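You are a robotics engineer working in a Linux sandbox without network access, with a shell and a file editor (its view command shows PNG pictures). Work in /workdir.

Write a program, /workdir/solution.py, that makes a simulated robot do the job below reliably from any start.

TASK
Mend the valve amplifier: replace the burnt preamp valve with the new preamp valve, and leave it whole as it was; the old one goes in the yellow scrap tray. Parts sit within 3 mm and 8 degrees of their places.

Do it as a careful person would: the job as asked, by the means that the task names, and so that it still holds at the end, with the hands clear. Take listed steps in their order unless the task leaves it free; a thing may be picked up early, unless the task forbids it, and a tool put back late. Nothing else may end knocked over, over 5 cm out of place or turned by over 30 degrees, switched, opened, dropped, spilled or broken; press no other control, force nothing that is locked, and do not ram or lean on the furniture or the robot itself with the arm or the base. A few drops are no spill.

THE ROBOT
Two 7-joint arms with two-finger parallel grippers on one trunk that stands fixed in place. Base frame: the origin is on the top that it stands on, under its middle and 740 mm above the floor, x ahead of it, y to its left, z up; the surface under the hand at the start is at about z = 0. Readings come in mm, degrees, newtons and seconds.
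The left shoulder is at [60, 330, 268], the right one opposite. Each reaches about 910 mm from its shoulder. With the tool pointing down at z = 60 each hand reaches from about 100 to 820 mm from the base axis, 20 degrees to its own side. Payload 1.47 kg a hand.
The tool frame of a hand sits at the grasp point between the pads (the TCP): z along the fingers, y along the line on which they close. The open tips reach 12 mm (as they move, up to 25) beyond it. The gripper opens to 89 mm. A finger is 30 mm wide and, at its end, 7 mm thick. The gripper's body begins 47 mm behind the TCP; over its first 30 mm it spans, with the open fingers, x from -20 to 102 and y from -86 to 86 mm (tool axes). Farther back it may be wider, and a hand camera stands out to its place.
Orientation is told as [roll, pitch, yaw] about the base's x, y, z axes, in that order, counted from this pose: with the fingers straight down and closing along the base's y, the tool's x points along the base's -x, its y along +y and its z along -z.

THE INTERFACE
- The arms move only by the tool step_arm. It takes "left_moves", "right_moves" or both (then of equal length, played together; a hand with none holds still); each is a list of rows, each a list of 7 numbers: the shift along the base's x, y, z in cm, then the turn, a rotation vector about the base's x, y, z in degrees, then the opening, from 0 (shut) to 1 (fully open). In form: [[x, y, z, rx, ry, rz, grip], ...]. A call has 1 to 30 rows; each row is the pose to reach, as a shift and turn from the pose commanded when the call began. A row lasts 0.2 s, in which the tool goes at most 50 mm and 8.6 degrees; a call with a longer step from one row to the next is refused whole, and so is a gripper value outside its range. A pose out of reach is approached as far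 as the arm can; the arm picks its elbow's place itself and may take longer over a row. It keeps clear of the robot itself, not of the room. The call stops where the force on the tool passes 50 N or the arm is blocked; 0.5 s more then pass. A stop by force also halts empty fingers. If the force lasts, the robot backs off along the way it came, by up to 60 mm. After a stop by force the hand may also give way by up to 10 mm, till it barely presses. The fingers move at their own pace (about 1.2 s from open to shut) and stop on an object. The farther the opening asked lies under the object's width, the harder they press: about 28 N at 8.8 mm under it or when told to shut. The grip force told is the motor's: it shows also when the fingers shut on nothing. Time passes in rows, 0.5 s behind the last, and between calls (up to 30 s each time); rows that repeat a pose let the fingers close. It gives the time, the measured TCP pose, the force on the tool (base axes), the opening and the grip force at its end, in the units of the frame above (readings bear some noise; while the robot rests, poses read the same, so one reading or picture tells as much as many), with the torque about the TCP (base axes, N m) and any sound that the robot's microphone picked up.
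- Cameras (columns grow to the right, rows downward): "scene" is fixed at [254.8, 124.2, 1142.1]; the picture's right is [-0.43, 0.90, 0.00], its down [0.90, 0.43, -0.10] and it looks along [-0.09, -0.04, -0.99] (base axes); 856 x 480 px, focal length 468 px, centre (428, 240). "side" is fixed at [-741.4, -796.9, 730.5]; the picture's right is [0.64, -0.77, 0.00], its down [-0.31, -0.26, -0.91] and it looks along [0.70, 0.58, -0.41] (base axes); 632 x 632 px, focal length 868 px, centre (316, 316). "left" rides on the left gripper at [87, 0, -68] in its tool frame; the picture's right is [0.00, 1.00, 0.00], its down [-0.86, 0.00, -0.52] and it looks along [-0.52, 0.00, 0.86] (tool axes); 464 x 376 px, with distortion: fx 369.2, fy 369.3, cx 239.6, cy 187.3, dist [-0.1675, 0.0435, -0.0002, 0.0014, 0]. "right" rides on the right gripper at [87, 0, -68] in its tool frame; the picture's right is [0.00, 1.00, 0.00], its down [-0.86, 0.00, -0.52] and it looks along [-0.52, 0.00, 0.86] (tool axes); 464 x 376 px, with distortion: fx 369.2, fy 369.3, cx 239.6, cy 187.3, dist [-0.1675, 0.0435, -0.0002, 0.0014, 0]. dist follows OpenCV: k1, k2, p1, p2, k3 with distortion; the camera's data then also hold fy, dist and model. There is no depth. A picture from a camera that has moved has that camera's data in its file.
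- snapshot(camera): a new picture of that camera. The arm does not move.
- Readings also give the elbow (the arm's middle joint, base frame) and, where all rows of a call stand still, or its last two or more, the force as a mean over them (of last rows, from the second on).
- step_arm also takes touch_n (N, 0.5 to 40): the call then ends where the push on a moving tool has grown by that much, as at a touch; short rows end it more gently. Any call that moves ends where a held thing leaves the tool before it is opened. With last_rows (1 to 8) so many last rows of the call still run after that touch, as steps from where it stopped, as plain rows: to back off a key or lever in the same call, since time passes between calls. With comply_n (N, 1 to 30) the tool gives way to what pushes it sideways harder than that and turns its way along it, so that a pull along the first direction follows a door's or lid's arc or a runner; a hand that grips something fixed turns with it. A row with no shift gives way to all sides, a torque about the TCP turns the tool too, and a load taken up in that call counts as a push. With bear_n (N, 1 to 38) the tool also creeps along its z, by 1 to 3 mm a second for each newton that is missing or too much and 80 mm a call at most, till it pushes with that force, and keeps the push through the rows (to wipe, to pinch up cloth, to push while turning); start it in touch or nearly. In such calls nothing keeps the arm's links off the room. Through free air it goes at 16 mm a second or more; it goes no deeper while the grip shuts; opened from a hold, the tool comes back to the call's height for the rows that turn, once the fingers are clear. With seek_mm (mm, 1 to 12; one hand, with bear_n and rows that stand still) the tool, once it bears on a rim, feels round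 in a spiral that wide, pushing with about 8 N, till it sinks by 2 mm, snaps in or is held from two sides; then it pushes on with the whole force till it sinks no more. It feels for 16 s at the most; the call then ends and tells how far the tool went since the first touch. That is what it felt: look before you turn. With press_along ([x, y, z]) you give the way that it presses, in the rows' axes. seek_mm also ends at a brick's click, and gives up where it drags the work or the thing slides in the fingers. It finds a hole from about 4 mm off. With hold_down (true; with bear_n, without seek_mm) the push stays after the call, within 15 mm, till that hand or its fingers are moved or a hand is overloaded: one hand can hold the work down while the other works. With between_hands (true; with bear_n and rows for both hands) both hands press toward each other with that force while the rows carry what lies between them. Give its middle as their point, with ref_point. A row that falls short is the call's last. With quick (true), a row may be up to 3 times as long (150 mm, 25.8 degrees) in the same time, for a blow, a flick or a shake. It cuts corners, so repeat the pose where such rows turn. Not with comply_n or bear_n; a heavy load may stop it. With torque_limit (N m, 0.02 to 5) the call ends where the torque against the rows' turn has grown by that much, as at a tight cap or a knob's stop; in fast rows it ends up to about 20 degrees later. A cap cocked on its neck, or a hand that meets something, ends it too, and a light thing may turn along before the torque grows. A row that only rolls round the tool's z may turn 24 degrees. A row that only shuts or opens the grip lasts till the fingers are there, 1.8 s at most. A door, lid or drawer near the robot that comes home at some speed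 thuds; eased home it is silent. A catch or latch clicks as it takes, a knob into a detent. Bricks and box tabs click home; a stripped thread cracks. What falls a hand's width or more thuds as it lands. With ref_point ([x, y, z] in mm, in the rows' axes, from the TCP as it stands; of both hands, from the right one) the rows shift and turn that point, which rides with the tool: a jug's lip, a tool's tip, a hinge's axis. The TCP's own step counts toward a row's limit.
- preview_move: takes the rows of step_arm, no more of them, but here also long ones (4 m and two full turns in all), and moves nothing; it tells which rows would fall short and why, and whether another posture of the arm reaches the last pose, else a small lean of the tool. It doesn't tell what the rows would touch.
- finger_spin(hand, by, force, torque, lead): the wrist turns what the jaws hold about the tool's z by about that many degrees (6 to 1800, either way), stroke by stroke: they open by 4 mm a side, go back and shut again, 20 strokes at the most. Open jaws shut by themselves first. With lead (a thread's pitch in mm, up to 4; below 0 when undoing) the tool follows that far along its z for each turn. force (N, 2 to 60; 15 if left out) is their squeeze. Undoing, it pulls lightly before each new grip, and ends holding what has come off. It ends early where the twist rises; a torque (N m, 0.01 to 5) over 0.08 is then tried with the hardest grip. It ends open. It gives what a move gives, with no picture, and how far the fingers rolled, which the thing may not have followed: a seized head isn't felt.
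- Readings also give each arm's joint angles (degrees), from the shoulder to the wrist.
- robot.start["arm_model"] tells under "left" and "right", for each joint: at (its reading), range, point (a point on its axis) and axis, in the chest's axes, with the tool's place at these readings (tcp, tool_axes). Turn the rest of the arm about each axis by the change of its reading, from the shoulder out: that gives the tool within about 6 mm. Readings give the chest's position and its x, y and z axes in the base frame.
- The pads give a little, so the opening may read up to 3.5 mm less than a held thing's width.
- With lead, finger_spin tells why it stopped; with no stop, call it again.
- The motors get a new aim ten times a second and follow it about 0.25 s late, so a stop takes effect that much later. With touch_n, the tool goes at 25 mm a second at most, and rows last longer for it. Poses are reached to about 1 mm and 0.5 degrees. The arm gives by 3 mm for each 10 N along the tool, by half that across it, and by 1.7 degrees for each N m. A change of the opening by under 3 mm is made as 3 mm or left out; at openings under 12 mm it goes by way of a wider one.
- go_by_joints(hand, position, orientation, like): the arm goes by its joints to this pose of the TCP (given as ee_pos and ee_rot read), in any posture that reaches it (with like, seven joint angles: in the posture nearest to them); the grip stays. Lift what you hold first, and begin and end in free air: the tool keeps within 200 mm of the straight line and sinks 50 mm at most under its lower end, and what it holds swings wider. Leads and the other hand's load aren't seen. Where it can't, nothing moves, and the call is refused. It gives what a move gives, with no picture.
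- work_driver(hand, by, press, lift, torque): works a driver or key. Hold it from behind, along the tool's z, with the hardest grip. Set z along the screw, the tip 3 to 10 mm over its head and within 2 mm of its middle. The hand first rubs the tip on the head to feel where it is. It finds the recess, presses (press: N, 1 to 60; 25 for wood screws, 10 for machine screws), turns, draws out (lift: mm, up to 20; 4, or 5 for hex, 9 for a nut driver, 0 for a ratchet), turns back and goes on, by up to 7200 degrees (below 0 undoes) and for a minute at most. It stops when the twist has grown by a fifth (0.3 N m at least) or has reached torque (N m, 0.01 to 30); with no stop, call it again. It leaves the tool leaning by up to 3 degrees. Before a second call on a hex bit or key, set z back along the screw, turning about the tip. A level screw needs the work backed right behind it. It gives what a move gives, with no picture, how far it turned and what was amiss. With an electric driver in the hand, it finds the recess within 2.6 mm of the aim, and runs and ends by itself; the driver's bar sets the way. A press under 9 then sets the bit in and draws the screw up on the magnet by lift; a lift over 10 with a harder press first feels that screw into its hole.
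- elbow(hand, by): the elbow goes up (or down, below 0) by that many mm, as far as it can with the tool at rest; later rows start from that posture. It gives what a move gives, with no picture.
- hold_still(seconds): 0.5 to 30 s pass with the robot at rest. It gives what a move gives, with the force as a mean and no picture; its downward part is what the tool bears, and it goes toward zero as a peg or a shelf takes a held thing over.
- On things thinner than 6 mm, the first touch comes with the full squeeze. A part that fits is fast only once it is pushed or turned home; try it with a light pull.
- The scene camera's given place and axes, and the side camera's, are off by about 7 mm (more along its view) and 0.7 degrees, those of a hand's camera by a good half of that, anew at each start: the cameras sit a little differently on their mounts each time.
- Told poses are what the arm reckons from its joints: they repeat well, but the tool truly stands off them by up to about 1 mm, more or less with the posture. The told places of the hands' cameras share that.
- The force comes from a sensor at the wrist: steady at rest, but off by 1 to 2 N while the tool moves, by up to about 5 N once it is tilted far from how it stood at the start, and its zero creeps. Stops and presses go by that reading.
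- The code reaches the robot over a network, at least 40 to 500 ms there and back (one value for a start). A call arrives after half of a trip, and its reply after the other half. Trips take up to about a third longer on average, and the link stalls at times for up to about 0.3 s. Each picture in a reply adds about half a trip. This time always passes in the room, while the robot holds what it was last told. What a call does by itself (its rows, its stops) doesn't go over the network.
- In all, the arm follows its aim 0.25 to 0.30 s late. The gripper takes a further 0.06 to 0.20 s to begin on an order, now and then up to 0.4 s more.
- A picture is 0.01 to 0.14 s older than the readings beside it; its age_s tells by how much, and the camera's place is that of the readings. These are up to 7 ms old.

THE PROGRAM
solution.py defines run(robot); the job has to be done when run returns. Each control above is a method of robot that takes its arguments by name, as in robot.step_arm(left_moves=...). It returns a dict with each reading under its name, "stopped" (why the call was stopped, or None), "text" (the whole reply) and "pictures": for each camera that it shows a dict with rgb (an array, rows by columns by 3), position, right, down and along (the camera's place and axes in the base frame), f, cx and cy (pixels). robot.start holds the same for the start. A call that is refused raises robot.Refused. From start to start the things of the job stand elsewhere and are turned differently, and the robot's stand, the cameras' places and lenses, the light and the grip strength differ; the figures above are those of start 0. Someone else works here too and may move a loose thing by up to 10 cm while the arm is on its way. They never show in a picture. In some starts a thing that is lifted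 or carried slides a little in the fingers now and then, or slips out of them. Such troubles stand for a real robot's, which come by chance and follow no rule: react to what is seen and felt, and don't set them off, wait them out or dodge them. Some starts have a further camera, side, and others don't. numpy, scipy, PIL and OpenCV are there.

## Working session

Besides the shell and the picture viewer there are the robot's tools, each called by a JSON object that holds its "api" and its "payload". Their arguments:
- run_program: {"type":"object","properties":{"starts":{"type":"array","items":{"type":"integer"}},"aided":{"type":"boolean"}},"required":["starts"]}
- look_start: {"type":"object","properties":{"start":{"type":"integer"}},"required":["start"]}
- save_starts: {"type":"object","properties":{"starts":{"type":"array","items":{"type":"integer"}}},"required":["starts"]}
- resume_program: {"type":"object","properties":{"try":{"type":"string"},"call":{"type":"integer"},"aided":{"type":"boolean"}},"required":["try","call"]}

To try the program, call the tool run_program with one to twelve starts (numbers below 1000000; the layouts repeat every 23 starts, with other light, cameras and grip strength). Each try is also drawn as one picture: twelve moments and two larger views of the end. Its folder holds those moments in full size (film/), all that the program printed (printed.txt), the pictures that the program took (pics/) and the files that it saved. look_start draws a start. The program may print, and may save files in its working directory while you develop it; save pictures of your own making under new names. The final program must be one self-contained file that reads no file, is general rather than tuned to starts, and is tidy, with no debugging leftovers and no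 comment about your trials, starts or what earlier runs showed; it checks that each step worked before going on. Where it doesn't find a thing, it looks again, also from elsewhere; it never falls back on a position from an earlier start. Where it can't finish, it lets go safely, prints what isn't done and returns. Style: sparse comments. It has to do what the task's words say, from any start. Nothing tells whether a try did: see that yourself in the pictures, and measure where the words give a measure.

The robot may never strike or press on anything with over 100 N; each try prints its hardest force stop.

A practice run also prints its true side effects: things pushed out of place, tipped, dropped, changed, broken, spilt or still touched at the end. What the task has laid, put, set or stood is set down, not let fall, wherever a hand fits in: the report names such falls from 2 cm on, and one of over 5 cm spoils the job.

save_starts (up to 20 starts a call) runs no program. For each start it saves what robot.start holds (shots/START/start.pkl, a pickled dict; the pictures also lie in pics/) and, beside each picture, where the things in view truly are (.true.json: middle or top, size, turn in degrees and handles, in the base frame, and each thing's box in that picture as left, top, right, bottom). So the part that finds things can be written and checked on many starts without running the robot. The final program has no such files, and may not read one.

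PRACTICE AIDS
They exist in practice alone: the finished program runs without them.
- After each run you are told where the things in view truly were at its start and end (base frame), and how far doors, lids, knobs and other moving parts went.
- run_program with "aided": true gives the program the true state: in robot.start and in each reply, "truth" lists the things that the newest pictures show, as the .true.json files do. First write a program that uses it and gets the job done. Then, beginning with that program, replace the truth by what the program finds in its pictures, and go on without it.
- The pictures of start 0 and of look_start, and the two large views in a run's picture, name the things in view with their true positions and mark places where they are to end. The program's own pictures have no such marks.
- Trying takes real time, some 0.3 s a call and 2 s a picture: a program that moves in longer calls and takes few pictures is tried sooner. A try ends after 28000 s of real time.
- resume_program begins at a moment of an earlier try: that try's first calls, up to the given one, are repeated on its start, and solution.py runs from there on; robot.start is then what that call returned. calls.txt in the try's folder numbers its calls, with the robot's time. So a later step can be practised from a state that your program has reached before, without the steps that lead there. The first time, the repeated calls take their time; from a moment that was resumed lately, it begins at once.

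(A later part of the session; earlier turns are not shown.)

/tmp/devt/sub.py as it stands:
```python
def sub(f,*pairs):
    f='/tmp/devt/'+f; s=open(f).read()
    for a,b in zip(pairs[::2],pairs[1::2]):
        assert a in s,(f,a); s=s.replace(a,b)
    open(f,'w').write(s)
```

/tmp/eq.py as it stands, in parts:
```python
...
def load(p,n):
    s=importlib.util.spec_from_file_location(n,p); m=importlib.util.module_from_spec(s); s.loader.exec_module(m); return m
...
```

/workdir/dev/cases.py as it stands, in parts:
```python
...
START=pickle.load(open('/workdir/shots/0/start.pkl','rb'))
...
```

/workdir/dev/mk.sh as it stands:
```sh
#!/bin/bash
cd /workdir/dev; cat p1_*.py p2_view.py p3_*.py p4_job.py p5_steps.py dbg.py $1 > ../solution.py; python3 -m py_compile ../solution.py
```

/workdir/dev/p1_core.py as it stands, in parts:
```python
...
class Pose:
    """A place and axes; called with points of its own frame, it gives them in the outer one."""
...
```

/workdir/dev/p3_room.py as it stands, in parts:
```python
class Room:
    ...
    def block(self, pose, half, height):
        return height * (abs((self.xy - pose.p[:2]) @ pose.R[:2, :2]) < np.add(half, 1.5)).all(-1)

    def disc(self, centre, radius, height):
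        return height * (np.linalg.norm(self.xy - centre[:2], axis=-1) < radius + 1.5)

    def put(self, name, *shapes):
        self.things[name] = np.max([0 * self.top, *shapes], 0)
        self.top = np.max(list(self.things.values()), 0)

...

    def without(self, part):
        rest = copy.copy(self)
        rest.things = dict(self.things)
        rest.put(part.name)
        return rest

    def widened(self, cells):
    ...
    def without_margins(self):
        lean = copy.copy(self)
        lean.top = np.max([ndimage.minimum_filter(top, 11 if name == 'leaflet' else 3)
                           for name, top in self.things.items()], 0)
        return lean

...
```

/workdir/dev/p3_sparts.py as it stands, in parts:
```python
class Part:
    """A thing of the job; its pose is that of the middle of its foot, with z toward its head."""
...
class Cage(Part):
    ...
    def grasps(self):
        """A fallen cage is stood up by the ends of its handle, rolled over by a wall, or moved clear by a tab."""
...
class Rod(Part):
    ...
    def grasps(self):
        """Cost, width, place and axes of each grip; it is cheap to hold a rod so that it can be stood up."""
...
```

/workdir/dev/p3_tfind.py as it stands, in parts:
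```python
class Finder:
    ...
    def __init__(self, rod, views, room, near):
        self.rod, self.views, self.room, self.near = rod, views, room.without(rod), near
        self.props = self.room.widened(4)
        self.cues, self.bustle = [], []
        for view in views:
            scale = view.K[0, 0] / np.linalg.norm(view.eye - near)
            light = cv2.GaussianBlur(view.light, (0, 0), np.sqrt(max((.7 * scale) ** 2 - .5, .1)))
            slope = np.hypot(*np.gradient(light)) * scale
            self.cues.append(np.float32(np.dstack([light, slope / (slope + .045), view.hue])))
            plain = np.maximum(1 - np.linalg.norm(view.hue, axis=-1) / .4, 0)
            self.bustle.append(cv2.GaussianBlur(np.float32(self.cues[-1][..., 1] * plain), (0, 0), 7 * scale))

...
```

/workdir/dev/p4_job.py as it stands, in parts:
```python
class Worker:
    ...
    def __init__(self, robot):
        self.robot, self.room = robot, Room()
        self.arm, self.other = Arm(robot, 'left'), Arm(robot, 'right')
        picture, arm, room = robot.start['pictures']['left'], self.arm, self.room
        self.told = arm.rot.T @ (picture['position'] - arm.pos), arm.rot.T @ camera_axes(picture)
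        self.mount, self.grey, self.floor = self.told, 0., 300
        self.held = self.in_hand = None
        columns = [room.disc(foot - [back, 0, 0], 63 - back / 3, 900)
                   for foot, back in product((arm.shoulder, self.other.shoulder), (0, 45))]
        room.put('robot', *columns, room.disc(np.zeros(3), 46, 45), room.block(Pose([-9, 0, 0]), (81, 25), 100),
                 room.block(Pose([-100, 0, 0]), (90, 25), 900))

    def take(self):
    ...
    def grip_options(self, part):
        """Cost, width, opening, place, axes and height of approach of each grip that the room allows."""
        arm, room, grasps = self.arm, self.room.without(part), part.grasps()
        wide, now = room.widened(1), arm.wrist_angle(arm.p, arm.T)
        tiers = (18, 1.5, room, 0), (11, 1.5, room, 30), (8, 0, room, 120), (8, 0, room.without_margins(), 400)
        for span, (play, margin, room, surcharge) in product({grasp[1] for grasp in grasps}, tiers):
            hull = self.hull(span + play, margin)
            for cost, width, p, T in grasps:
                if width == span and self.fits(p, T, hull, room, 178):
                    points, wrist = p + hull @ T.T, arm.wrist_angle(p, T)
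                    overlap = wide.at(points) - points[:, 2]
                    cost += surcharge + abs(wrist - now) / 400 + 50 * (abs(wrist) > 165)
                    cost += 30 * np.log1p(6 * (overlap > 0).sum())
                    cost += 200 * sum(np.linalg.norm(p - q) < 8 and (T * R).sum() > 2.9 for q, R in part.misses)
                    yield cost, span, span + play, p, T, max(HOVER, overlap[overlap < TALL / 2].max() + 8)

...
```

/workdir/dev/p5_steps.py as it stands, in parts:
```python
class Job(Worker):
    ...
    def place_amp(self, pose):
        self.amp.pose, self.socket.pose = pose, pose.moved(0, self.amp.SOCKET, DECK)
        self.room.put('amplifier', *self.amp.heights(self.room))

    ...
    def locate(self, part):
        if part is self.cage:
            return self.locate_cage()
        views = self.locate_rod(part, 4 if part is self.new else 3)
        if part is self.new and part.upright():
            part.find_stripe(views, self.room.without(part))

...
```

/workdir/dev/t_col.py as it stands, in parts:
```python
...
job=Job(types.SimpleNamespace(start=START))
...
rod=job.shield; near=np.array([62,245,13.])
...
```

```bash
cd /workdir/dev; grep -n "without(\|without_margins(" p*.py; cat >> t_col.py <<'E'
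import pickle
P=lambda p:(p.p,p.R)
pickle.dump(dict(mount=job.mount,grey=job.grey,things=job.room.things,bare=job.room.bare,amp=P(job.amp.pose),tray=P(job.tray),new=P(job.new.pose),model=START['arm_model']),open('/workdir/dev/state1031.pkl','wb'))
E
OMP_NUM_THREADS=1 python3 t_col.py >/dev/null; cat > hook_res.py <<'E'

def hook(job):
    S=_pk.load(open('/workdir/dev/state1031.pkl','rb'))
    job.mount,job.grey,job.floor=S['mount'],S['grey'],Part.FLOOR
    for k,v in S['things'].items():
        if k!='robot': job.room.put(k,v)
    job.room.bare=S['bare']; job.place_amp(Pose(*S['amp'])); job.tray=Pose(*S['tray']); job.new.pose=Pose(*S['new']); job.new.lost=True
    job.cage.pose=Pose([294,483,0]); job.arm.grip=job.arm.width
    job.shield.pose,job.shield.lost=Pose([200,170,0]),True
    job.survey=job.take_cage_off=job.scrap_old_valve=job.fit_new_valve=job.put_cage_on=lambda:None
E
python3 - <<'E'
from sub import sub
sub('p3_room.py','''    def without(self, part):
        rest = copy.copy(self)
        rest.things = dict(self.things)
        rest.put(part.name)
        return rest
''','''    def without(self, name):
        rest = copy.copy(self)
        rest.things = dict(self.things)
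        rest.put(name)
        return rest
''','''                           for name, top in self.things.items()], 0)''','''                           for name, top in self.things.items() if name != 'berth'], 0)''')
sub('p3_tfind.py','room.without(rod), near',"room.without(rod.name).without('berth'), near")
sub('p4_job.py','self.room.without(part), part.grasps()','self.room.without(part.name), part.grasps()',
'''        columns = [room.disc(foot - [back, 0, 0], 63 - back / 3, 900)
                   for foot, back in product((arm.shoulder, self.other.shoulder), (0, 45))]
        room.put('robot', *columns, room.disc(np.zeros(3), 46, 45), room.block(Pose([-9, 0, 0]), (81, 25), 100),
                 room.block(Pose([-100, 0, 0]), (90, 25), 900))
''','''        feet = arm.shoulder, self.other.shoulder
        room.put('robot', *(room.disc(foot, 48, 900) for foot in feet), room.disc(np.zeros(3), 46, 45),
                 room.block(Pose([-9, 0, 0]), (81, 25), 100), room.block(Pose([-100, 0, 0]), (90, 25), 900))
        room.put('berth', *(room.disc(foot - [back, 0, 0], 63 - back / 3, 900) for foot in feet for back in (0, 45)))
''')
sub('p5_steps.py','self.room.without(part))','self.room.without(part.name))')
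E
./mk.sh hook_res.py
```

```text
p3_room.py:34:    def without(self, part):
p3_room.py:45:    def without_margins(self):
p3_tfind.py:9:        self.rod, self.views, self.room, self.near = rod, views, room.without(rod), near
p4_job.py:160:        arm, room, grasps = self.arm, self.room.without(part), part.grasps()
p4_job.py:162:        tiers = (18, 1.5, room, 0), (11, 1.5, room, 30), (8, 0, room, 120), (8, 0, room.without_margins(), 400)
p5_steps.py:137:            part.find_stripe(views, self.room.without(part))
```

{"api": "resume_program", "payload": {"try": "054_start1031", "call": 52, "aided": true}}

```text
start 1031: the program ran to its end; ended at 1119 s after 1044 calls; force stops 0; side effects: none; picture: runs/055_start1031/film.png
truly, at the start (base frame, mm): new preamp valve middle [195.0, -240.0, 10.0], turned 97.0 degrees; valve cage middle [135.0, 20.0, 115.0], turned -90.0 degrees; yellow scrap tray top [265.0, -332.0, 4.0], turned 90.0 degrees; amplifier leaflet middle [443.0, 84.0, 133.0], turned -87.0 degrees; blue mini plug middle [374.0, -222.0, 5.0], turned 90.0 degrees; blue mini plug middle [374.0, -258.0, 5.0], turned 90.0 degrees; blue mini plug middle [374.0, -188.0, 5.0], turned 90.0 degrees; blue mini plug middle [374.0, -292.0, 5.0], turned 90.0 degrees; blue mini plug middle [374.0, -152.0, 5.0], turned 90.0 degrees; yellow scrap tray middle [265.0, -332.0, 13.0], turned -90.0 degrees; blue mini plug middle [374.0, -328.0, 5.0], turned 90.0 degrees; valve amplifier middle [158.0, 20.0, 59.0], turned -90.0 degrees; blue harness lead middle [449.0, -239.0, 2.0]; blue harness lead middle [449.0, -169.0, 2.0]; blue harness lead middle [449.0, -309.0, 2.0]
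truly, at the end (base frame, mm): new preamp valve middle [195.0, -240.0, 10.0], turned 97.0 degrees; power valve middle [135.0, 20.0, 100.0], turned -90.0 degrees; rectifier valve middle [135.0, -36.0, 96.0], turned -90.0 degrees; valve shield middle [137.0, 192.0, 13.0], turned -151.0 degrees; valve cage middle [284.0, 480.0, 55.0], turned -96.0 degrees; burnt preamp valve middle [132.0, 70.0, 90.0], turned -89.0 degrees; yellow scrap tray top [265.0, -332.0, 4.0], turned 90.0 degrees; valve amplifier middle [158.0, 20.0, 59.0], turned -90.0 degrees; amplifier leaflet middle [444.0, 84.0, 133.0], turned -87.0 degrees
Trouble: there is no place for the shield.
Trouble: there is no place for the shield.
Trouble: the arm was stopped on its way.
Trouble: the arm was stopped on its way.
Trouble: the shield is askew in the fingers.
Trouble: there is no place for the shield.
Trouble: the arm was stopped on its way.
Trouble: the shield is out of reach.
Trouble: the shield is out of reach.
Trouble: the shield is out of reach.
Not done: put the shield back, put the cage back.
```

```bash
cd /workdir/runs/055_start1031; grep -vE "preview|refit|snap " log.txt | cut -c1-215 | sed -n 1,110p
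```

```text
1 step l t 97.0 [234.9, 152.6, 251.9] [0.1, 0.0, 75.1] F [-0.1, 0.0, -0.2] M [-0.01, 0.0, 0.01] w 56.0 J [64, -48, -14, 150, -10, 77, -47]  ['head pan, tilt: [-13.7, 61.1]']
3 step l t 101.1 [276.9, 149.5, 251.4] [-0.1, 0.2, 165.1] F [-0.1, 0.0, 0.0] M [0.0, -0.01, 0.01] w 56.0 J [39, -39, 0, 146, 0, 72, 24]  ['head pan, tilt: [-13.7, 61.1]']
6 step l t 107.1 [172.9, 154.8, 274.3] [-0.2, 0.1, 30.0] F [-0.1, 0.0, 0.0] M [0.01, 0.0, 0.01] w 56.0 J [81, -59, -15, 151, -13, 87, -76]  ['head pan, tilt: [-13.7, 61.1]']
9 step l t 110.5 [122.9, 191.4, 251.1] [-0.1, 0.1, -14.9] F [0.0, 0.0, 0.0] M [0.02, 0.01, 0.01] w 56.0 J [94, -76, -15, 159, -15, 95, -105]  ['head pan, tilt: [-13.7, 61.1]']
lead [ 66.53 273.32   0.    75.58  87.51] 2.81
12 step l t 117.3 [13.7, 180.6, 103.5] [0.1, 0.0, -20.1] F [0.0, 0.0, 0.0] M [0.01, 0.01, 0.02] w 56.0 J [143, -89, -48, 180, -48, 89, -56]  ['head pan, tilt: [-13.7, 61.1]']
14 elbo l t 118.9 [13.6, 180.7, 103.5] [0.1, 0.0, -20.0] F [-0.1, 0.1, 0.0] M [0.0, 0.0, 0.01] w 56.0 J [143, -89, -48, 181, -48, 89, -56] {'by': 120} ['left hand out of reach, approached as far as the arm can: row 
16 step l t 124.2 [-6.5, 199.5, 103.5] [0.0, 0.0, 109.8] F [0.0, 0.0, -0.2] M [0.0, 0.0, 0.0] w 56.0 J [159, -104, -54, 181, -54, 103, 90]  ['head pan, tilt: [-13.7, 61.1]']
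18 elbo l t 125.8 [-6.5, 199.5, 103.5] [0.0, 0.0, 109.7] F [0.0, 0.0, -0.1] M [0.0, 0.01, 0.0] w 56.0 J [160, -104, -54, 181, -54, 103, 90] {'by': 120} ['left hand out of reach, approached as far as the arm can: row
20 step l t 130.0 [105.3, 179.7, 103.8] [0.1, -0.1, -159.9] F [-0.1, 0.0, 0.1] M [0.02, -0.01, 0.02] w 56.0 J [115, -96, -53, 180, -53, 96, 135]  ['head pan, tilt: [-13.7, 61.1]']
found [ 50.74 221.18   0.   254.51  90.  ] 0.24 | T [60.0, 248.0, 13.0] -14.0 90
22 step l t 137.2 [104.8, 179.9, 103.7] [0.1, 0.0, -160.0] F [-0.1, 0.1, 0.0] M [-0.01, 0.0, 0.01] w 44.0 J [115, -96, -53, 180, -53, 96, 135]  ['head pan, tilt: [-13.7, 61.1]']
23 elbo l t 138.5 [104.5, 179.9, 103.6] [0.0, 0.1, -160.0] F [0.1, 0.0, -0.1] M [0.02, 0.02, 0.01] w 44.0 J [109, -89, -47, 181, -47, 88, 129] {'by': 120} ['left hand out of reach, approached as far as the arm can: 
27 step l t 141.0 [104.6, 179.9, 103.7] [0.1, 0.0, -160.0] F [-0.1, 0.0, -0.2] M [0.01, 0.01, 0.02] w 37.2 J [108, -89, -47, 181, -47, 88, 129]  ['head pan, tilt: [-13.7, 61.1]']
28 elbo l t 142.1 [104.6, 179.9, 103.7] [0.1, 0.0, -160.0] F [-0.1, -0.1, -0.1] M [0.02, 0.0, 0.01] w 37.2 J [108, -89, -47, 181, -47, 88, 129] {'by': 120} ['left hand out of reach, approached as far as the arm can:
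32 step l t 145.1 [104.5, 179.9, 103.6] [0.1, 0.0, -160.0] F [0.0, 0.0, -0.2] M [0.01, 0.0, 0.01] w 34.0 J [108, -89, -47, 181, -47, 88, 129]  ['head pan, tilt: [-13.7, 61.1]']
33 elbo l t 146.2 [104.5, 179.9, 103.6] [0.1, 0.0, -160.0] F [-0.1, 0.0, -0.1] M [0.01, 0.0, 0.01] w 34.0 J [108, -89, -47, 181, -47, 88, 129] {'by': 120} ['left hand out of reach, approached as far as the arm can: 
37 elbo l t 148.7 [104.5, 179.9, 103.6] [0.1, 0.0, -160.0] F [0.0, 0.1, -0.1] M [0.0, 0.0, 0.01] w 34.0 J [108, -89, -47, 181, -47, 88, 129] {'by': 120} ['left hand out of reach, approached as far as the arm can: ro
41 elbo l t 151.1 [104.5, 179.9, 103.6] [0.1, 0.0, -160.0] F [0.1, 0.0, -0.1] M [0.0, 0.02, 0.02] w 34.0 J [108, -89, -47, 181, -47, 88, 129] {'by': 120} ['left hand out of reach, approached as far as the arm can: r
45 step l t 153.7 [104.5, 180.0, 103.6] [0.1, 0.0, -160.0] F [-0.1, 0.0, -0.1] M [0.01, 0.0, 0.01] w 44.0 J [108, -89, -47, 181, -47, 88, 129]  ['head pan, tilt: [-13.7, 61.1]']
46 elbo l t 154.9 [104.5, 180.0, 103.6] [0.1, 0.0, -160.0] F [0.0, 0.0, -0.1] M [0.01, 0.0, 0.01] w 44.0 J [108, -89, -47, 181, -47, 88, 129] {'by': 120} ['left hand out of reach, approached as far as the arm can: r
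48 step l t 160.1 [48.7, 215.4, 73.9] [-0.2, -19.9, 74.4] F [-0.1, 0.0, -0.2] M [0.01, 0.0, 0.0] w 44.0 J [153, -84, -68, 173, -54, 101, 42]  ['head pan, tilt: [-13.7, 61.1]']
grasp 358.64 44 [ 48.92 214.59  31.79] [ 13.   -17.09  73.7 ] 42.0
sight -7.97 | T [60.0, 248.0, 13.0] -14.0 90
50 step l t 162.1 [48.4, 214.7, 133.6] [-0.2, -19.6, 74.5] F [-0.2, 0.0, -0.3] M [0.02, -0.01, 0.01] w 44.0 J [157, -86, -53, 168, -40, 108, 45]  ['head pan, tilt: [-13.7, 61.1]']
51 step l t 163.6 [48.5, 214.7, 133.4] [-0.2, -19.8, 74.4] F [-0.2, 0.1, -0.1] M [0.01, 0.0, 0.0] w 56.0 J [157, -86, -53, 168, -40, 108, 45]  ['head pan, tilt: [-13.7, 61.1]']
52 elbo l t 165.2 [48.3, 214.6, 133.5] [-0.3, -19.8, 74.4] F [-0.1, 0.2, -0.3] M [-0.01, 0.0, 0.0] w 56.0 J [133, -64, -34, 171, -25, 90, 21] {'by': 120} ['head pan, tilt: [-13.7, 61.1]']
54 step l t 170.1 [-36.8, 197.7, 235.8] [-0.2, -0.1, -34.8] F [0.0, -0.1, 0.0] M [0.01, 0.01, 0.01] w 56.0 J [154, -74, -17, 161, -16, 91, -65]  ['head pan, tilt: [-13.7, 61.1]']
57 step l t 175.6 [57.8, 168.9, 236.6] [0.0, 0.1, 89.8] F [-0.1, 0.0, 0.0] M [0.01, 0.0, 0.01] w 56.0 J [104, -71, -8, 162, -8, 89, 11]  ['head pan, tilt: [-13.7, 61.1]']
60 step l t 182.0 [209.3, 275.2, 202.5] [0.1, 0.3, -115.0] F [0.0, -0.1, 0.0] M [0.01, 0.0, 0.0] w 56.0 J [35, -74, -11, 168, -10, 86, 98]  ['head pan, tilt: [-13.7, 61.1]']
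lead [ 52.88 220.13   0.   256.94  90.  ] 5.16
63 step l t 189.1 [104.8, 181.9, 102.3] [-0.2, 0.1, -160.0] F [0.0, 0.0, 0.0] M [0.0, 0.02, 0.01] w 56.0 J [110, -92, -49, 181, -49, 91, 131]  ['head pan, tilt: [-13.7, 61.1]']
65 elbo l t 190.7 [104.7, 182.1, 102.3] [-0.2, 0.2, -160.0] F [0.0, 0.1, 0.2] M [-0.01, 0.01, 0.01] w 56.0 J [110, -92, -49, 181, -49, 91, 131] {'by': 120} ['left hand out of reach, approached as far as the arm can:
67 step l t 194.9 [-7.1, 202.5, 102.4] [0.2, 0.1, 109.8] F [0.0, -0.1, 0.0] M [0.02, 0.0, 0.02] w 56.0 J [161, -108, -56, 181, -55, 108, 92]  ['head pan, tilt: [-13.7, 61.1]']
69 elbo l t 196.6 [-7.0, 202.4, 102.4] [0.2, 0.1, 109.9] F [-0.1, 0.0, 0.1] M [0.0, 0.0, 0.01] w 56.0 J [161, -108, -56, 181, -55, 107, 92] {'by': 120} ['left hand out of reach, approached as far as the arm can: row
71 step l t 201.9 [14.1, 182.8, 102.9] [-0.4, 0.0, -20.0] F [0.0, -0.1, 0.0] M [0.01, 0.02, 0.01] w 56.0 J [148, -98, -53, 180, -53, 97, -51]  ['head pan, tilt: [-13.7, 61.1]']
found [ 52.8  223.     0.   255.35  90.  ] 0.1 | T [60.0, 248.0, 13.0] -14.0 90
73 step l t 208.6 [14.2, 182.8, 102.9] [-0.3, 0.1, -20.0] F [0.0, -0.1, 0.1] M [0.01, 0.03, 0.0] w 44.0 J [148, -98, -53, 180, -53, 97, -51]  ['head pan, tilt: [-13.7, 61.1]']
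74 elbo l t 210.0 [14.2, 182.8, 102.9] [-0.2, 0.0, -20.0] F [-0.1, -0.1, 0.1] M [0.02, 0.01, 0.01] w 44.0 J [147, -96, -52, 180, -52, 95, -52] {'by': 120} ['left hand out of reach, approached as far as the arm can: 
78 step l t 212.4 [14.1, 182.7, 102.9] [-0.3, 0.0, -20.0] F [-0.2, -0.1, 0.0] M [0.02, -0.01, 0.0] w 37.2 J [147, -96, -52, 180, -52, 95, -52]  ['head pan, tilt: [-13.7, 61.1]']
79 elbo l t 213.7 [14.0, 182.7, 102.9] [-0.2, 0.0, -20.0] F [-0.1, -0.1, 0.1] M [0.02, -0.01, 0.01] w 37.2 J [145, -94, -51, 181, -51, 93, -53] {'by': 120} ['left hand out of reach, approached as far as the arm can:
83 step l t 215.8 [14.0, 182.7, 102.9] [-0.2, 0.0, -20.0] F [-0.1, 0.0, 0.1] M [0.01, 0.0, 0.01] w 34.0 J [145, -94, -51, 181, -51, 93, -53]  ['head pan, tilt: [-13.7, 61.1]']
84 elbo l t 217.1 [14.0, 182.7, 102.9] [-0.2, 0.0, -20.0] F [-0.2, -0.1, 0.1] M [0.02, -0.02, 0.02] w 34.0 J [145, -94, -51, 181, -51, 93, -53] {'by': 120} ['left hand out of reach, approached as far as the arm can:
88 elbo l t 219.5 [14.0, 182.7, 102.9] [-0.2, 0.0, -20.0] F [-0.1, -0.1, 0.0] M [0.01, 0.0, 0.01] w 34.0 J [145, -94, -51, 181, -51, 93, -53] {'by': 120} ['left hand out of reach, approached as far as the arm can: r
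92 elbo l t 221.8 [14.0, 182.7, 102.9] [-0.2, 0.0, -20.0] F [-0.2, 0.0, 0.0] M [0.01, -0.01, 0.01] w 34.0 J [145, -94, -51, 181, -51, 93, -53] {'by': 120} ['left hand out of reach, approached as far as the arm can: 
96 step l t 224.3 [14.0, 182.7, 102.9] [-0.2, 0.0, -20.0] F [-0.1, 0.0, 0.1] M [0.01, 0.0, 0.01] w 44.0 J [145, -94, -51, 181, -51, 93, -53]  ['head pan, tilt: [-13.7, 61.1]']
97 elbo l t 225.5 [14.0, 182.7, 102.9] [-0.2, 0.0, -20.0] F [-0.2, 0.1, 0.0] M [-0.01, -0.02, 0.01] w 44.0 J [145, -94, -51, 181, -51, 93, -53] {'by': 120} ['left hand out of reach, approached as far as the arm can:
99 step l t 229.9 [51.6, 217.1, 73.6] [-0.2, -20.0, 75.4] F [-0.2, 0.1, 0.1] M [-0.01, 0.0, 0.01] w 44.0 J [135, -60, -49, 177, -39, 80, 25]  ['head pan, tilt: [-13.7, 61.1]']
grasp 300.21 44 [ 51.07 216.38  31.79] [ 13.14 -17.02  74.53] 42.0
sight -9.07 | T [60.0, 248.0, 13.0] -14.0 90
101 step l t 231.7 [51.3, 216.0, 73.6] [-0.1, -20.0, 75.3] F [-0.2, 0.2, 0.0] M [-0.02, 0.01, 0.01] w 44.0 J [135, -60, -49, 176, -39, 80, 25]  ['head pan, tilt: [-13.7, 61.1]']
102 step l t 234.6 [51.0, 216.2, 32.4] [-0.2, -20.0, 75.4] F [-0.1, 0.2, -0.1] M [0.0, -0.01, 0.0] w 44.0 J [138, -48, -59, 179, -47, 66, 26] {'touch_n': 4} ['head pan, tilt: [-13.7, 61.1]']
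103 step l t 236.2 [51.0, 216.2, 32.4] [-0.2, -20.0, 75.4] F [-0.1, 0.1, 0.1] M [0.0, 0.02, 0.02] w 25.5 J [138, -48, -59, 179, -47, 66, 26]  ['head pan, tilt: [-13.7, 61.1]']
104 step l t 238.9 [50.7, 215.9, 57.4] [-0.2, -19.7, 75.3] F [0.5, -1.0, -2.5] M [-0.14, 0.03, -0.04] w 25.5 J [135, -56, -52, 178, -42, 75, 25]  ['head pan, tilt: [-13.7, 61.1]']
105 elbo l t 240.6 [50.5, 215.6, 57.9] [-0.2, -19.9, 75.4] F [-0.4, 0.0, -0.4] M [-0.07, -0.01, -0.01] w 25.5 J [114, -44, -23, 180, -19, 64, 8] {'by': 120} ['left hand out of reach, approached as far as the arm can
TROUBLE there is no place for the shield | T [59.0, 246.0, 30.0] -2.0 69
406 step l t 390.2 [50.7, 216.2, 158.2] [-0.1, -19.9, 75.3] F [-0.2, 0.4, -0.3] M [-0.06, -0.01, 0.01] w 25.5 J [115, -60, -15, 168, -11, 90, 7]  ['head pan, tilt: [-13.7, 61.1]']
TROUBLE there is no place for the shield | T [58.0, 240.0, 120.0] 13.0 41
707 step l t 537.4 [50.7, 216.5, 257.7] [-0.1, -20.1, 75.2] F [-0.2, 0.2, -0.3] M [-0.05, -0.01, 0.01] w 25.5 J [117, -59, -11, 152, -7, 106, 7]  ['head pan, tilt: [-13.7, 61.1]']
734 step l t 556.3 [207.5, 404.7, 278.7] [-2.7, 8.9, -121.5] F [-0.2, -0.1, -0.3] M [0.0, -0.02, 0.02] w 25.5 J [-15, -73, 0, 157, -7, 91, 42]  ['the left upper arm leant on something, up to 6 N', 'head pan, tilt: [
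735 step l t 561.2 [228.1, 670.6, 294.2] [0.1, 0.0, 14.9] F [-0.2, 0.0, -0.1] M [-0.03, -0.02, 0.02] w 25.5 J [-62, -19, -1, 125, 0, 73, 131]  ['head pan, tilt: [-13.7, 61.1]']
737 step l t 564.8 [228.9, 671.2, 264.0] [-0.3, 70.2, 15.0] F [-0.2, 0.0, 0.4] M [0.0, -0.09, 0.03] w 25.5 J [-49, 28, 7, 89, -34, 126, 151]  ['head pan, tilt: [-13.7, 61.1]']
739 step l t 567.4 [228.9, 671.1, 90.1] [-0.2, 70.1, 15.0] F [-0.1, 0.1, 0.3] M [-0.01, -0.08, 0.04] w 25.5 J [-50, 44, 7, 93, -31, 109, 162]  ['head pan, tilt: [-13.7, 61.1]']
740 step l t 570.6 [228.4, 671.0, 56.0] [-0.2, 70.1, 15.1] F [-0.1, 0.2, 0.4] M [-0.01, -0.09, 0.04] w 25.5 J [-50, 48, 6, 92, -31, 106, 164] {'touch_n': 2} ['head pan, tilt: [-13.7, 61.1]']
741 step l t 572.2 [227.8, 669.9, 106.1] [-0.4, 70.2, 14.8] F [-0.2, 0.1, 0.0] M [-0.02, -0.04, 0.03] w 25.5 J [-50, 42, 7, 94, -31, 110, 162]  ['head pan, tilt: [-13.7, 61.1]']
743 step l t 578.3 [167.3, 636.3, 230.6] [-11.5, -22.3, -137.2] F [-0.1, 0.1, 0.1] M [-0.03, -0.04, 0.02] w 25.5 J [-75, -14, 15, 131, -14, 81, -15]  ['head pan, tilt: [-13.7, 61.1]']
744 step l t 581.8 [133.6, 616.9, 294.2] [-0.1, 0.2, 135.1] F [-0.2, 0.3, -0.1] M [-0.06, -0.02, 0.02] w 25.5 J [-59, -37, -12, 137, -7, 78, -112]  ['head pan, tilt: [-13.7, 61.1]']
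746 step l t 585.4 [133.4, 617.6, 264.4] [-0.3, 70.0, 135.0] F [-0.3, 0.2, -0.4] M [-0.05, -0.04, 0.0] w 25.5 J [-61, 12, -45, 115, 36, 121, -158]  ['head pan, tilt: [-13.7, 61.1]']
747 elbo l t 586.5 [133.4, 617.6, 264.4] [-0.3, 70.0, 135.0] F [-0.3, 0.3, -0.5] M [-0.06, -0.05, 0.0] w 25.5 J [-61, 12, -45, 115, 36, 121, -158] {'by': 120} ['left hand out of reach, approached as far as the arm c
749 step l t 589.1 [133.7, 616.9, 89.3] [-0.2, 69.9, 135.1] F [-0.2, 0.2, -0.4] M [-0.04, -0.05, -0.01] w 25.5 J [-69, 34, -34, 119, 41, 105, -175]  ['head pan, tilt: [-13.7, 61.1]']
750 step l t 592.3 [134.0, 616.5, 56.8] [-0.2, 70.0, 135.1] F [-0.2, 0.2, -0.3] M [-0.02, -0.05, -0.01] w 25.5 J [-76, 37, -26, 118, 40, 100, -175] {'touch_n': 2} ['head pan, tilt: [-13.7, 61.1]']
751 step l t 593.6 [133.4, 615.9, 105.9] [-0.2, 69.9, 135.1] F [-0.1, 0.2, -0.3] M [-0.05, -0.03, -0.02] w 25.5 J [-75, 29, -28, 120, 38, 104, -171]  ['head pan, tilt: [-13.7, 61.1]']
753 step l t 597.3 [93.7, 655.1, 294.2] [-0.3, 0.1, 150.1] F [-0.2, 0.4, -0.2] M [-0.07, -0.04, 0.01] w 25.5 J [-67, -31, -13, 133, -6, 76, -107]  ['head pan, tilt: [-13.7, 61.1]']
755 step l t 600.9 [93.5, 656.1, 263.9] [-0.8, 70.2, 149.4] F [-0.4, 0.2, -0.4] M [-0.03, -0.06, -0.01] w 25.5 J [-71, 15, -45, 113, 42, 120, -154]  ['head pan, tilt: [-13.7, 61.1]']
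756 elbo l t 602.0 [93.7, 655.9, 263.9] [-0.7, 70.2, 149.4] F [-0.3, 0.2, -0.4] M [-0.03, -0.05, -0.01] w 25.5 J [-71, 15, -45, 113, 42, 120, -154] {'by': 120} ['left hand out of reach, approached as far as the arm 
758 step l t 604.6 [94.1, 654.2, 89.4] [-0.7, 70.2, 149.4] F [-0.3, 0.2, -0.3] M [-0.03, -0.02, -0.02] w 25.5 J [-77, 37, -37, 116, 47, 107, -172]  ['head pan, tilt: [-13.7, 61.1]']
759 step l t 607.9 [94.0, 654.2, 56.4] [-0.7, 70.2, 149.5] F [-0.3, 0.4, -0.4] M [-0.03, -0.05, -0.04] w 25.5 J [-78, 42, -35, 115, 49, 105, -175] {'touch_n': 2} ['head pan, tilt: [-13.7, 61.1]']
760 step l t 609.4 [94.3, 653.4, 105.7] [-0.6, 70.2, 149.5] F [-0.3, 0.3, -0.4] M [-0.03, -0.03, -0.03] w 25.5 J [-77, 34, -37, 117, 46, 108, -171]  ['head pan, tilt: [-13.7, 61.1]']
761 elbo l t 611.0 [94.1, 653.7, 105.8] [-0.7, 70.1, 149.5] F [-0.2, 0.1, -0.4] M [-0.04, -0.05, -0.01] w 25.5 J [-101, 28, -10, 118, 39, 99, -163] {'by': 120} ['left hand out of reach, approached as far as the arm 
763 step l t 616.8 [162.8, 689.1, 245.1] [10.4, -17.1, -61.8] F [-0.1, 0.0, -0.1] M [-0.02, -0.02, 0.02] w 0.0 J [-84, -13, 0, 128, 18, 74, 28]  ['head pan, tilt: [-13.7, 61.1]', 'heard: thud', 'stopped in row 22 (l
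TROUBLE the arm was stopped on its way | T [194.0, 698.0, 16.0] -84.0 88
764 step l t 618.1 [163.0, 689.1, 260.2] [10.4, -17.1, -62.0] F [-0.3, 0.3, -0.2] M [-0.06, -0.04, 0.0] w 0.0 J [-83, -13, -1, 126, 18, 76, 29]  ['head pan, tilt: [-13.7, 61.1]']
765 step l t 620.0 [163.0, 689.1, 260.0] [10.4, -17.1, -62.0] F [-0.2, 0.3, -0.2] M [-0.05, -0.02, 0.01] w 56.0 J [-83, -13, -1, 126, 18, 76, 29]  ['head pan, tilt: [-13.7, 61.1]']
767 step l t 624.2 [114.8, 621.9, 251.3] [0.0, 0.3, 29.8] F [-0.3, 0.4, 0.1] M [-0.08, -0.03, 0.0] w 56.0 J [-99, -37, 16, 144, 10, 72, 120]  ['head pan, tilt: [-13.7, 61.1]']
770 step l t 628.8 [144.2, 731.0, 251.6] [-0.1, -0.1, -60.0] F [-0.3, 0.0, 0.0] M [-0.01, -0.05, 0.02] w 56.0 J [-84, -12, 6, 125, 1, 66, 40]  ['head pan, tilt: [-13.7, 61.1]']
773 step l t 634.0 [260.9, 682.0, 251.6] [0.1, -0.2, -165.1] F [-0.4, 0.3, 0.1] M [-0.07, -0.04, 0.01] w 56.0 J [-66, -13, 6, 126, 1, 66, -46]  ['head pan, tilt: [-13.7, 61.1]']
lead [211.08 701.29   0.     9.27  90.  ] 5.98
776 step l t 642.0 [175.8, 709.3, 123.4] [0.0, -0.2, -60.2] F [-0.3, 0.3, 0.3] M [-0.06, -0.03, 0.02] w 56.0 J [-78, -4, 4, 140, 0, 43, 46]  ['head pan, tilt: [-13.7, 61.1]']
779 step l t 646.7 [195.8, 704.2, 123.7] [-0.1, -0.1, -150.1] F [-0.3, 0.2, -0.1] M [-0.04, -0.05, 0.02] w 56.0 J [-70, -4, 0, 140, 0, 43, -40]  ['head pan, tilt: [-13.7, 61.1]']
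782 step l t 651.4 [190.0, 683.8, 123.6] [0.0, 0.1, 120.1] F [-0.3, 0.3, 0.1] M [-0.07, -0.04, 0.01] w 56.0 J [-61, -8, -7, 144, -1, 43, -128]  ['head pan, tilt: [-13.7, 61.1]']
found [211.24 700.39   0.     8.24  90.  ] 4.56 | T [183.0, 697.0, 13.0] -81.0 90
784 step l t 659.3 [190.1, 684.0, 123.7] [0.0, 0.1, 120.1] F [-0.2, 0.3, 0.0] M [-0.06, -0.03, 0.02] w 44.0 J [-61, -8, -7, 144, -1, 43, -128]  ['head pan, tilt: [-13.7, 61.1]']
786 step l t 663.1 [192.0, 697.1, 73.5] [-0.3, -32.1, -171.6] F [-0.2, 0.2, 0.3] M [-0.06, -0.05, 0.04] w 44.0 J [-58, 15, 0, 126, -27, 63, -31]  ['head pan, tilt: [-13.7, 61.1]']
grasp 87.49 44 [191.83 697.58  31.23] [ -47.42   -3.42 -165.38] 42.0
sight -14.84 | T [183.0, 697.0, 13.0] -81.0 90
788 step l t 665.1 [191.8, 697.6, 133.7] [0.0, -31.9, -171.9] F [-0.2, 0.1, 0.5] M [-0.03, -0.06, 0.02] w 44.0 J [-57, 8, 0, 124, -25, 71, -35]  ['head pan, tilt: [-13.7, 61.1]']
789 step l t 666.5 [191.8, 697.8, 133.7] [0.1, -32.0, -171.9] F [-0.2, 0.3, 0.2] M [-0.05, -0.04, 0.04] w 56.0 J [-57, 8, 0, 124, -24, 71, -35]  ['head pan, tilt: [-13.7, 61.1]']
791 step l t 671.0 [162.5, 772.9, 235.8] [0.1, 0.0, -74.8] F [-0.2, 0.2, -0.1] M [-0.05, -0.03, 0.01] w 56.0 J [-65, -3, -11, 119, 0, 64, 28]  ['head pan, tilt: [-13.7, 61.1]']
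794 step l t 676.0 [263.2, 696.3, 236.0] [0.0, -0.1, -180.0] F [-0.4, 0.2, 0.1] M [-0.06, -0.03, 0.01] w 56.0 J [-50, -10, -10, 126, -2, 63, -59]  ['head pan, tilt: [-13.7, 61.1]']
797 step l t 680.0 [203.4, 619.3, 236.2] [-0.1, 0.3, 105.1] F [-0.2, 0.3, 0.0] M [-0.06, -0.02, 0.01] w 56.0 J [-45, -30, -15, 142, -8, 67, -131]  ['head pan, tilt: [-13.7, 61.1]']
lead [212.48 701.74   0.     9.66  90.  ] 5.58
800 step l t 685.9 [125.5, 680.2, 123.5] [-0.2, 0.1, 109.9] F [-0.3, 0.1, 0.1] M [-0.03, -0.06, 0.03] w 56.0 J [-49, -14, -30, 148, -10, 44, -141]  ['head pan, tilt: [-13.7, 61.1]']
803 step l t 689.1 [197.5, 689.0, 123.7] [0.1, -0.2, 150.1] F [-0.3, 0.3, -0.1] M [-0.08, -0.03, 0.02] w 56.0 J [-47, -7, -21, 143, -4, 43, -95]  ['head pan, tilt: [-13.7, 61.1]']
806 step l t 693.6 [192.4, 709.7, 123.3] [-0.1, -0.1, -120.1] F [-0.3, 0.1, 0.1] M [-0.05, -0.04, 0.01] w 56.0 J [-51, -4, -18, 140, -2, 43, -9]  ['head pan, tilt: [-13.7, 61.1]']
found [211.3  701.87   0.     9.31  90.  ] 7.35 | T [183.0, 697.0, 13.0] -81.0 90
808 step l t 700.8 [192.4, 709.6, 123.2] [-0.1, -0.1, -120.2] F [-0.3, 0.0, 0.0] M [-0.03, -0.04, 0.02] w 44.0 J [-51, -4, -18, 140, -2, 43, -9]  ['head pan, tilt: [-13.7, 61.1]']
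810 step l t 704.1 [192.2, 698.5, 73.6] [0.0, -31.9, -170.7] F [-0.2, 0.2, 0.3] M [-0.05, -0.04, 0.04] w 44.0 J [-49, 15, -8, 126, -24, 62, -33]  ['head pan, tilt: [-13.7, 61.1]']
grasp 87.45 44 [191.95 698.7   31.23] [ -47.14   -3.84 -164.38] 42.0
sight -14.52 | T [183.0, 697.0, 13.0] -81.0 90
812 step l t 706.0 [192.2, 698.4, 73.7] [0.0, -31.8, -170.7] F [-0.2, 0.2, 0.3] M [-0.05, -0.04, 0.04] w 44.0 J [-49, 15, -8, 126, -24, 62, -33]  ['head pan, tilt: [-13.7, 61.1]']
```

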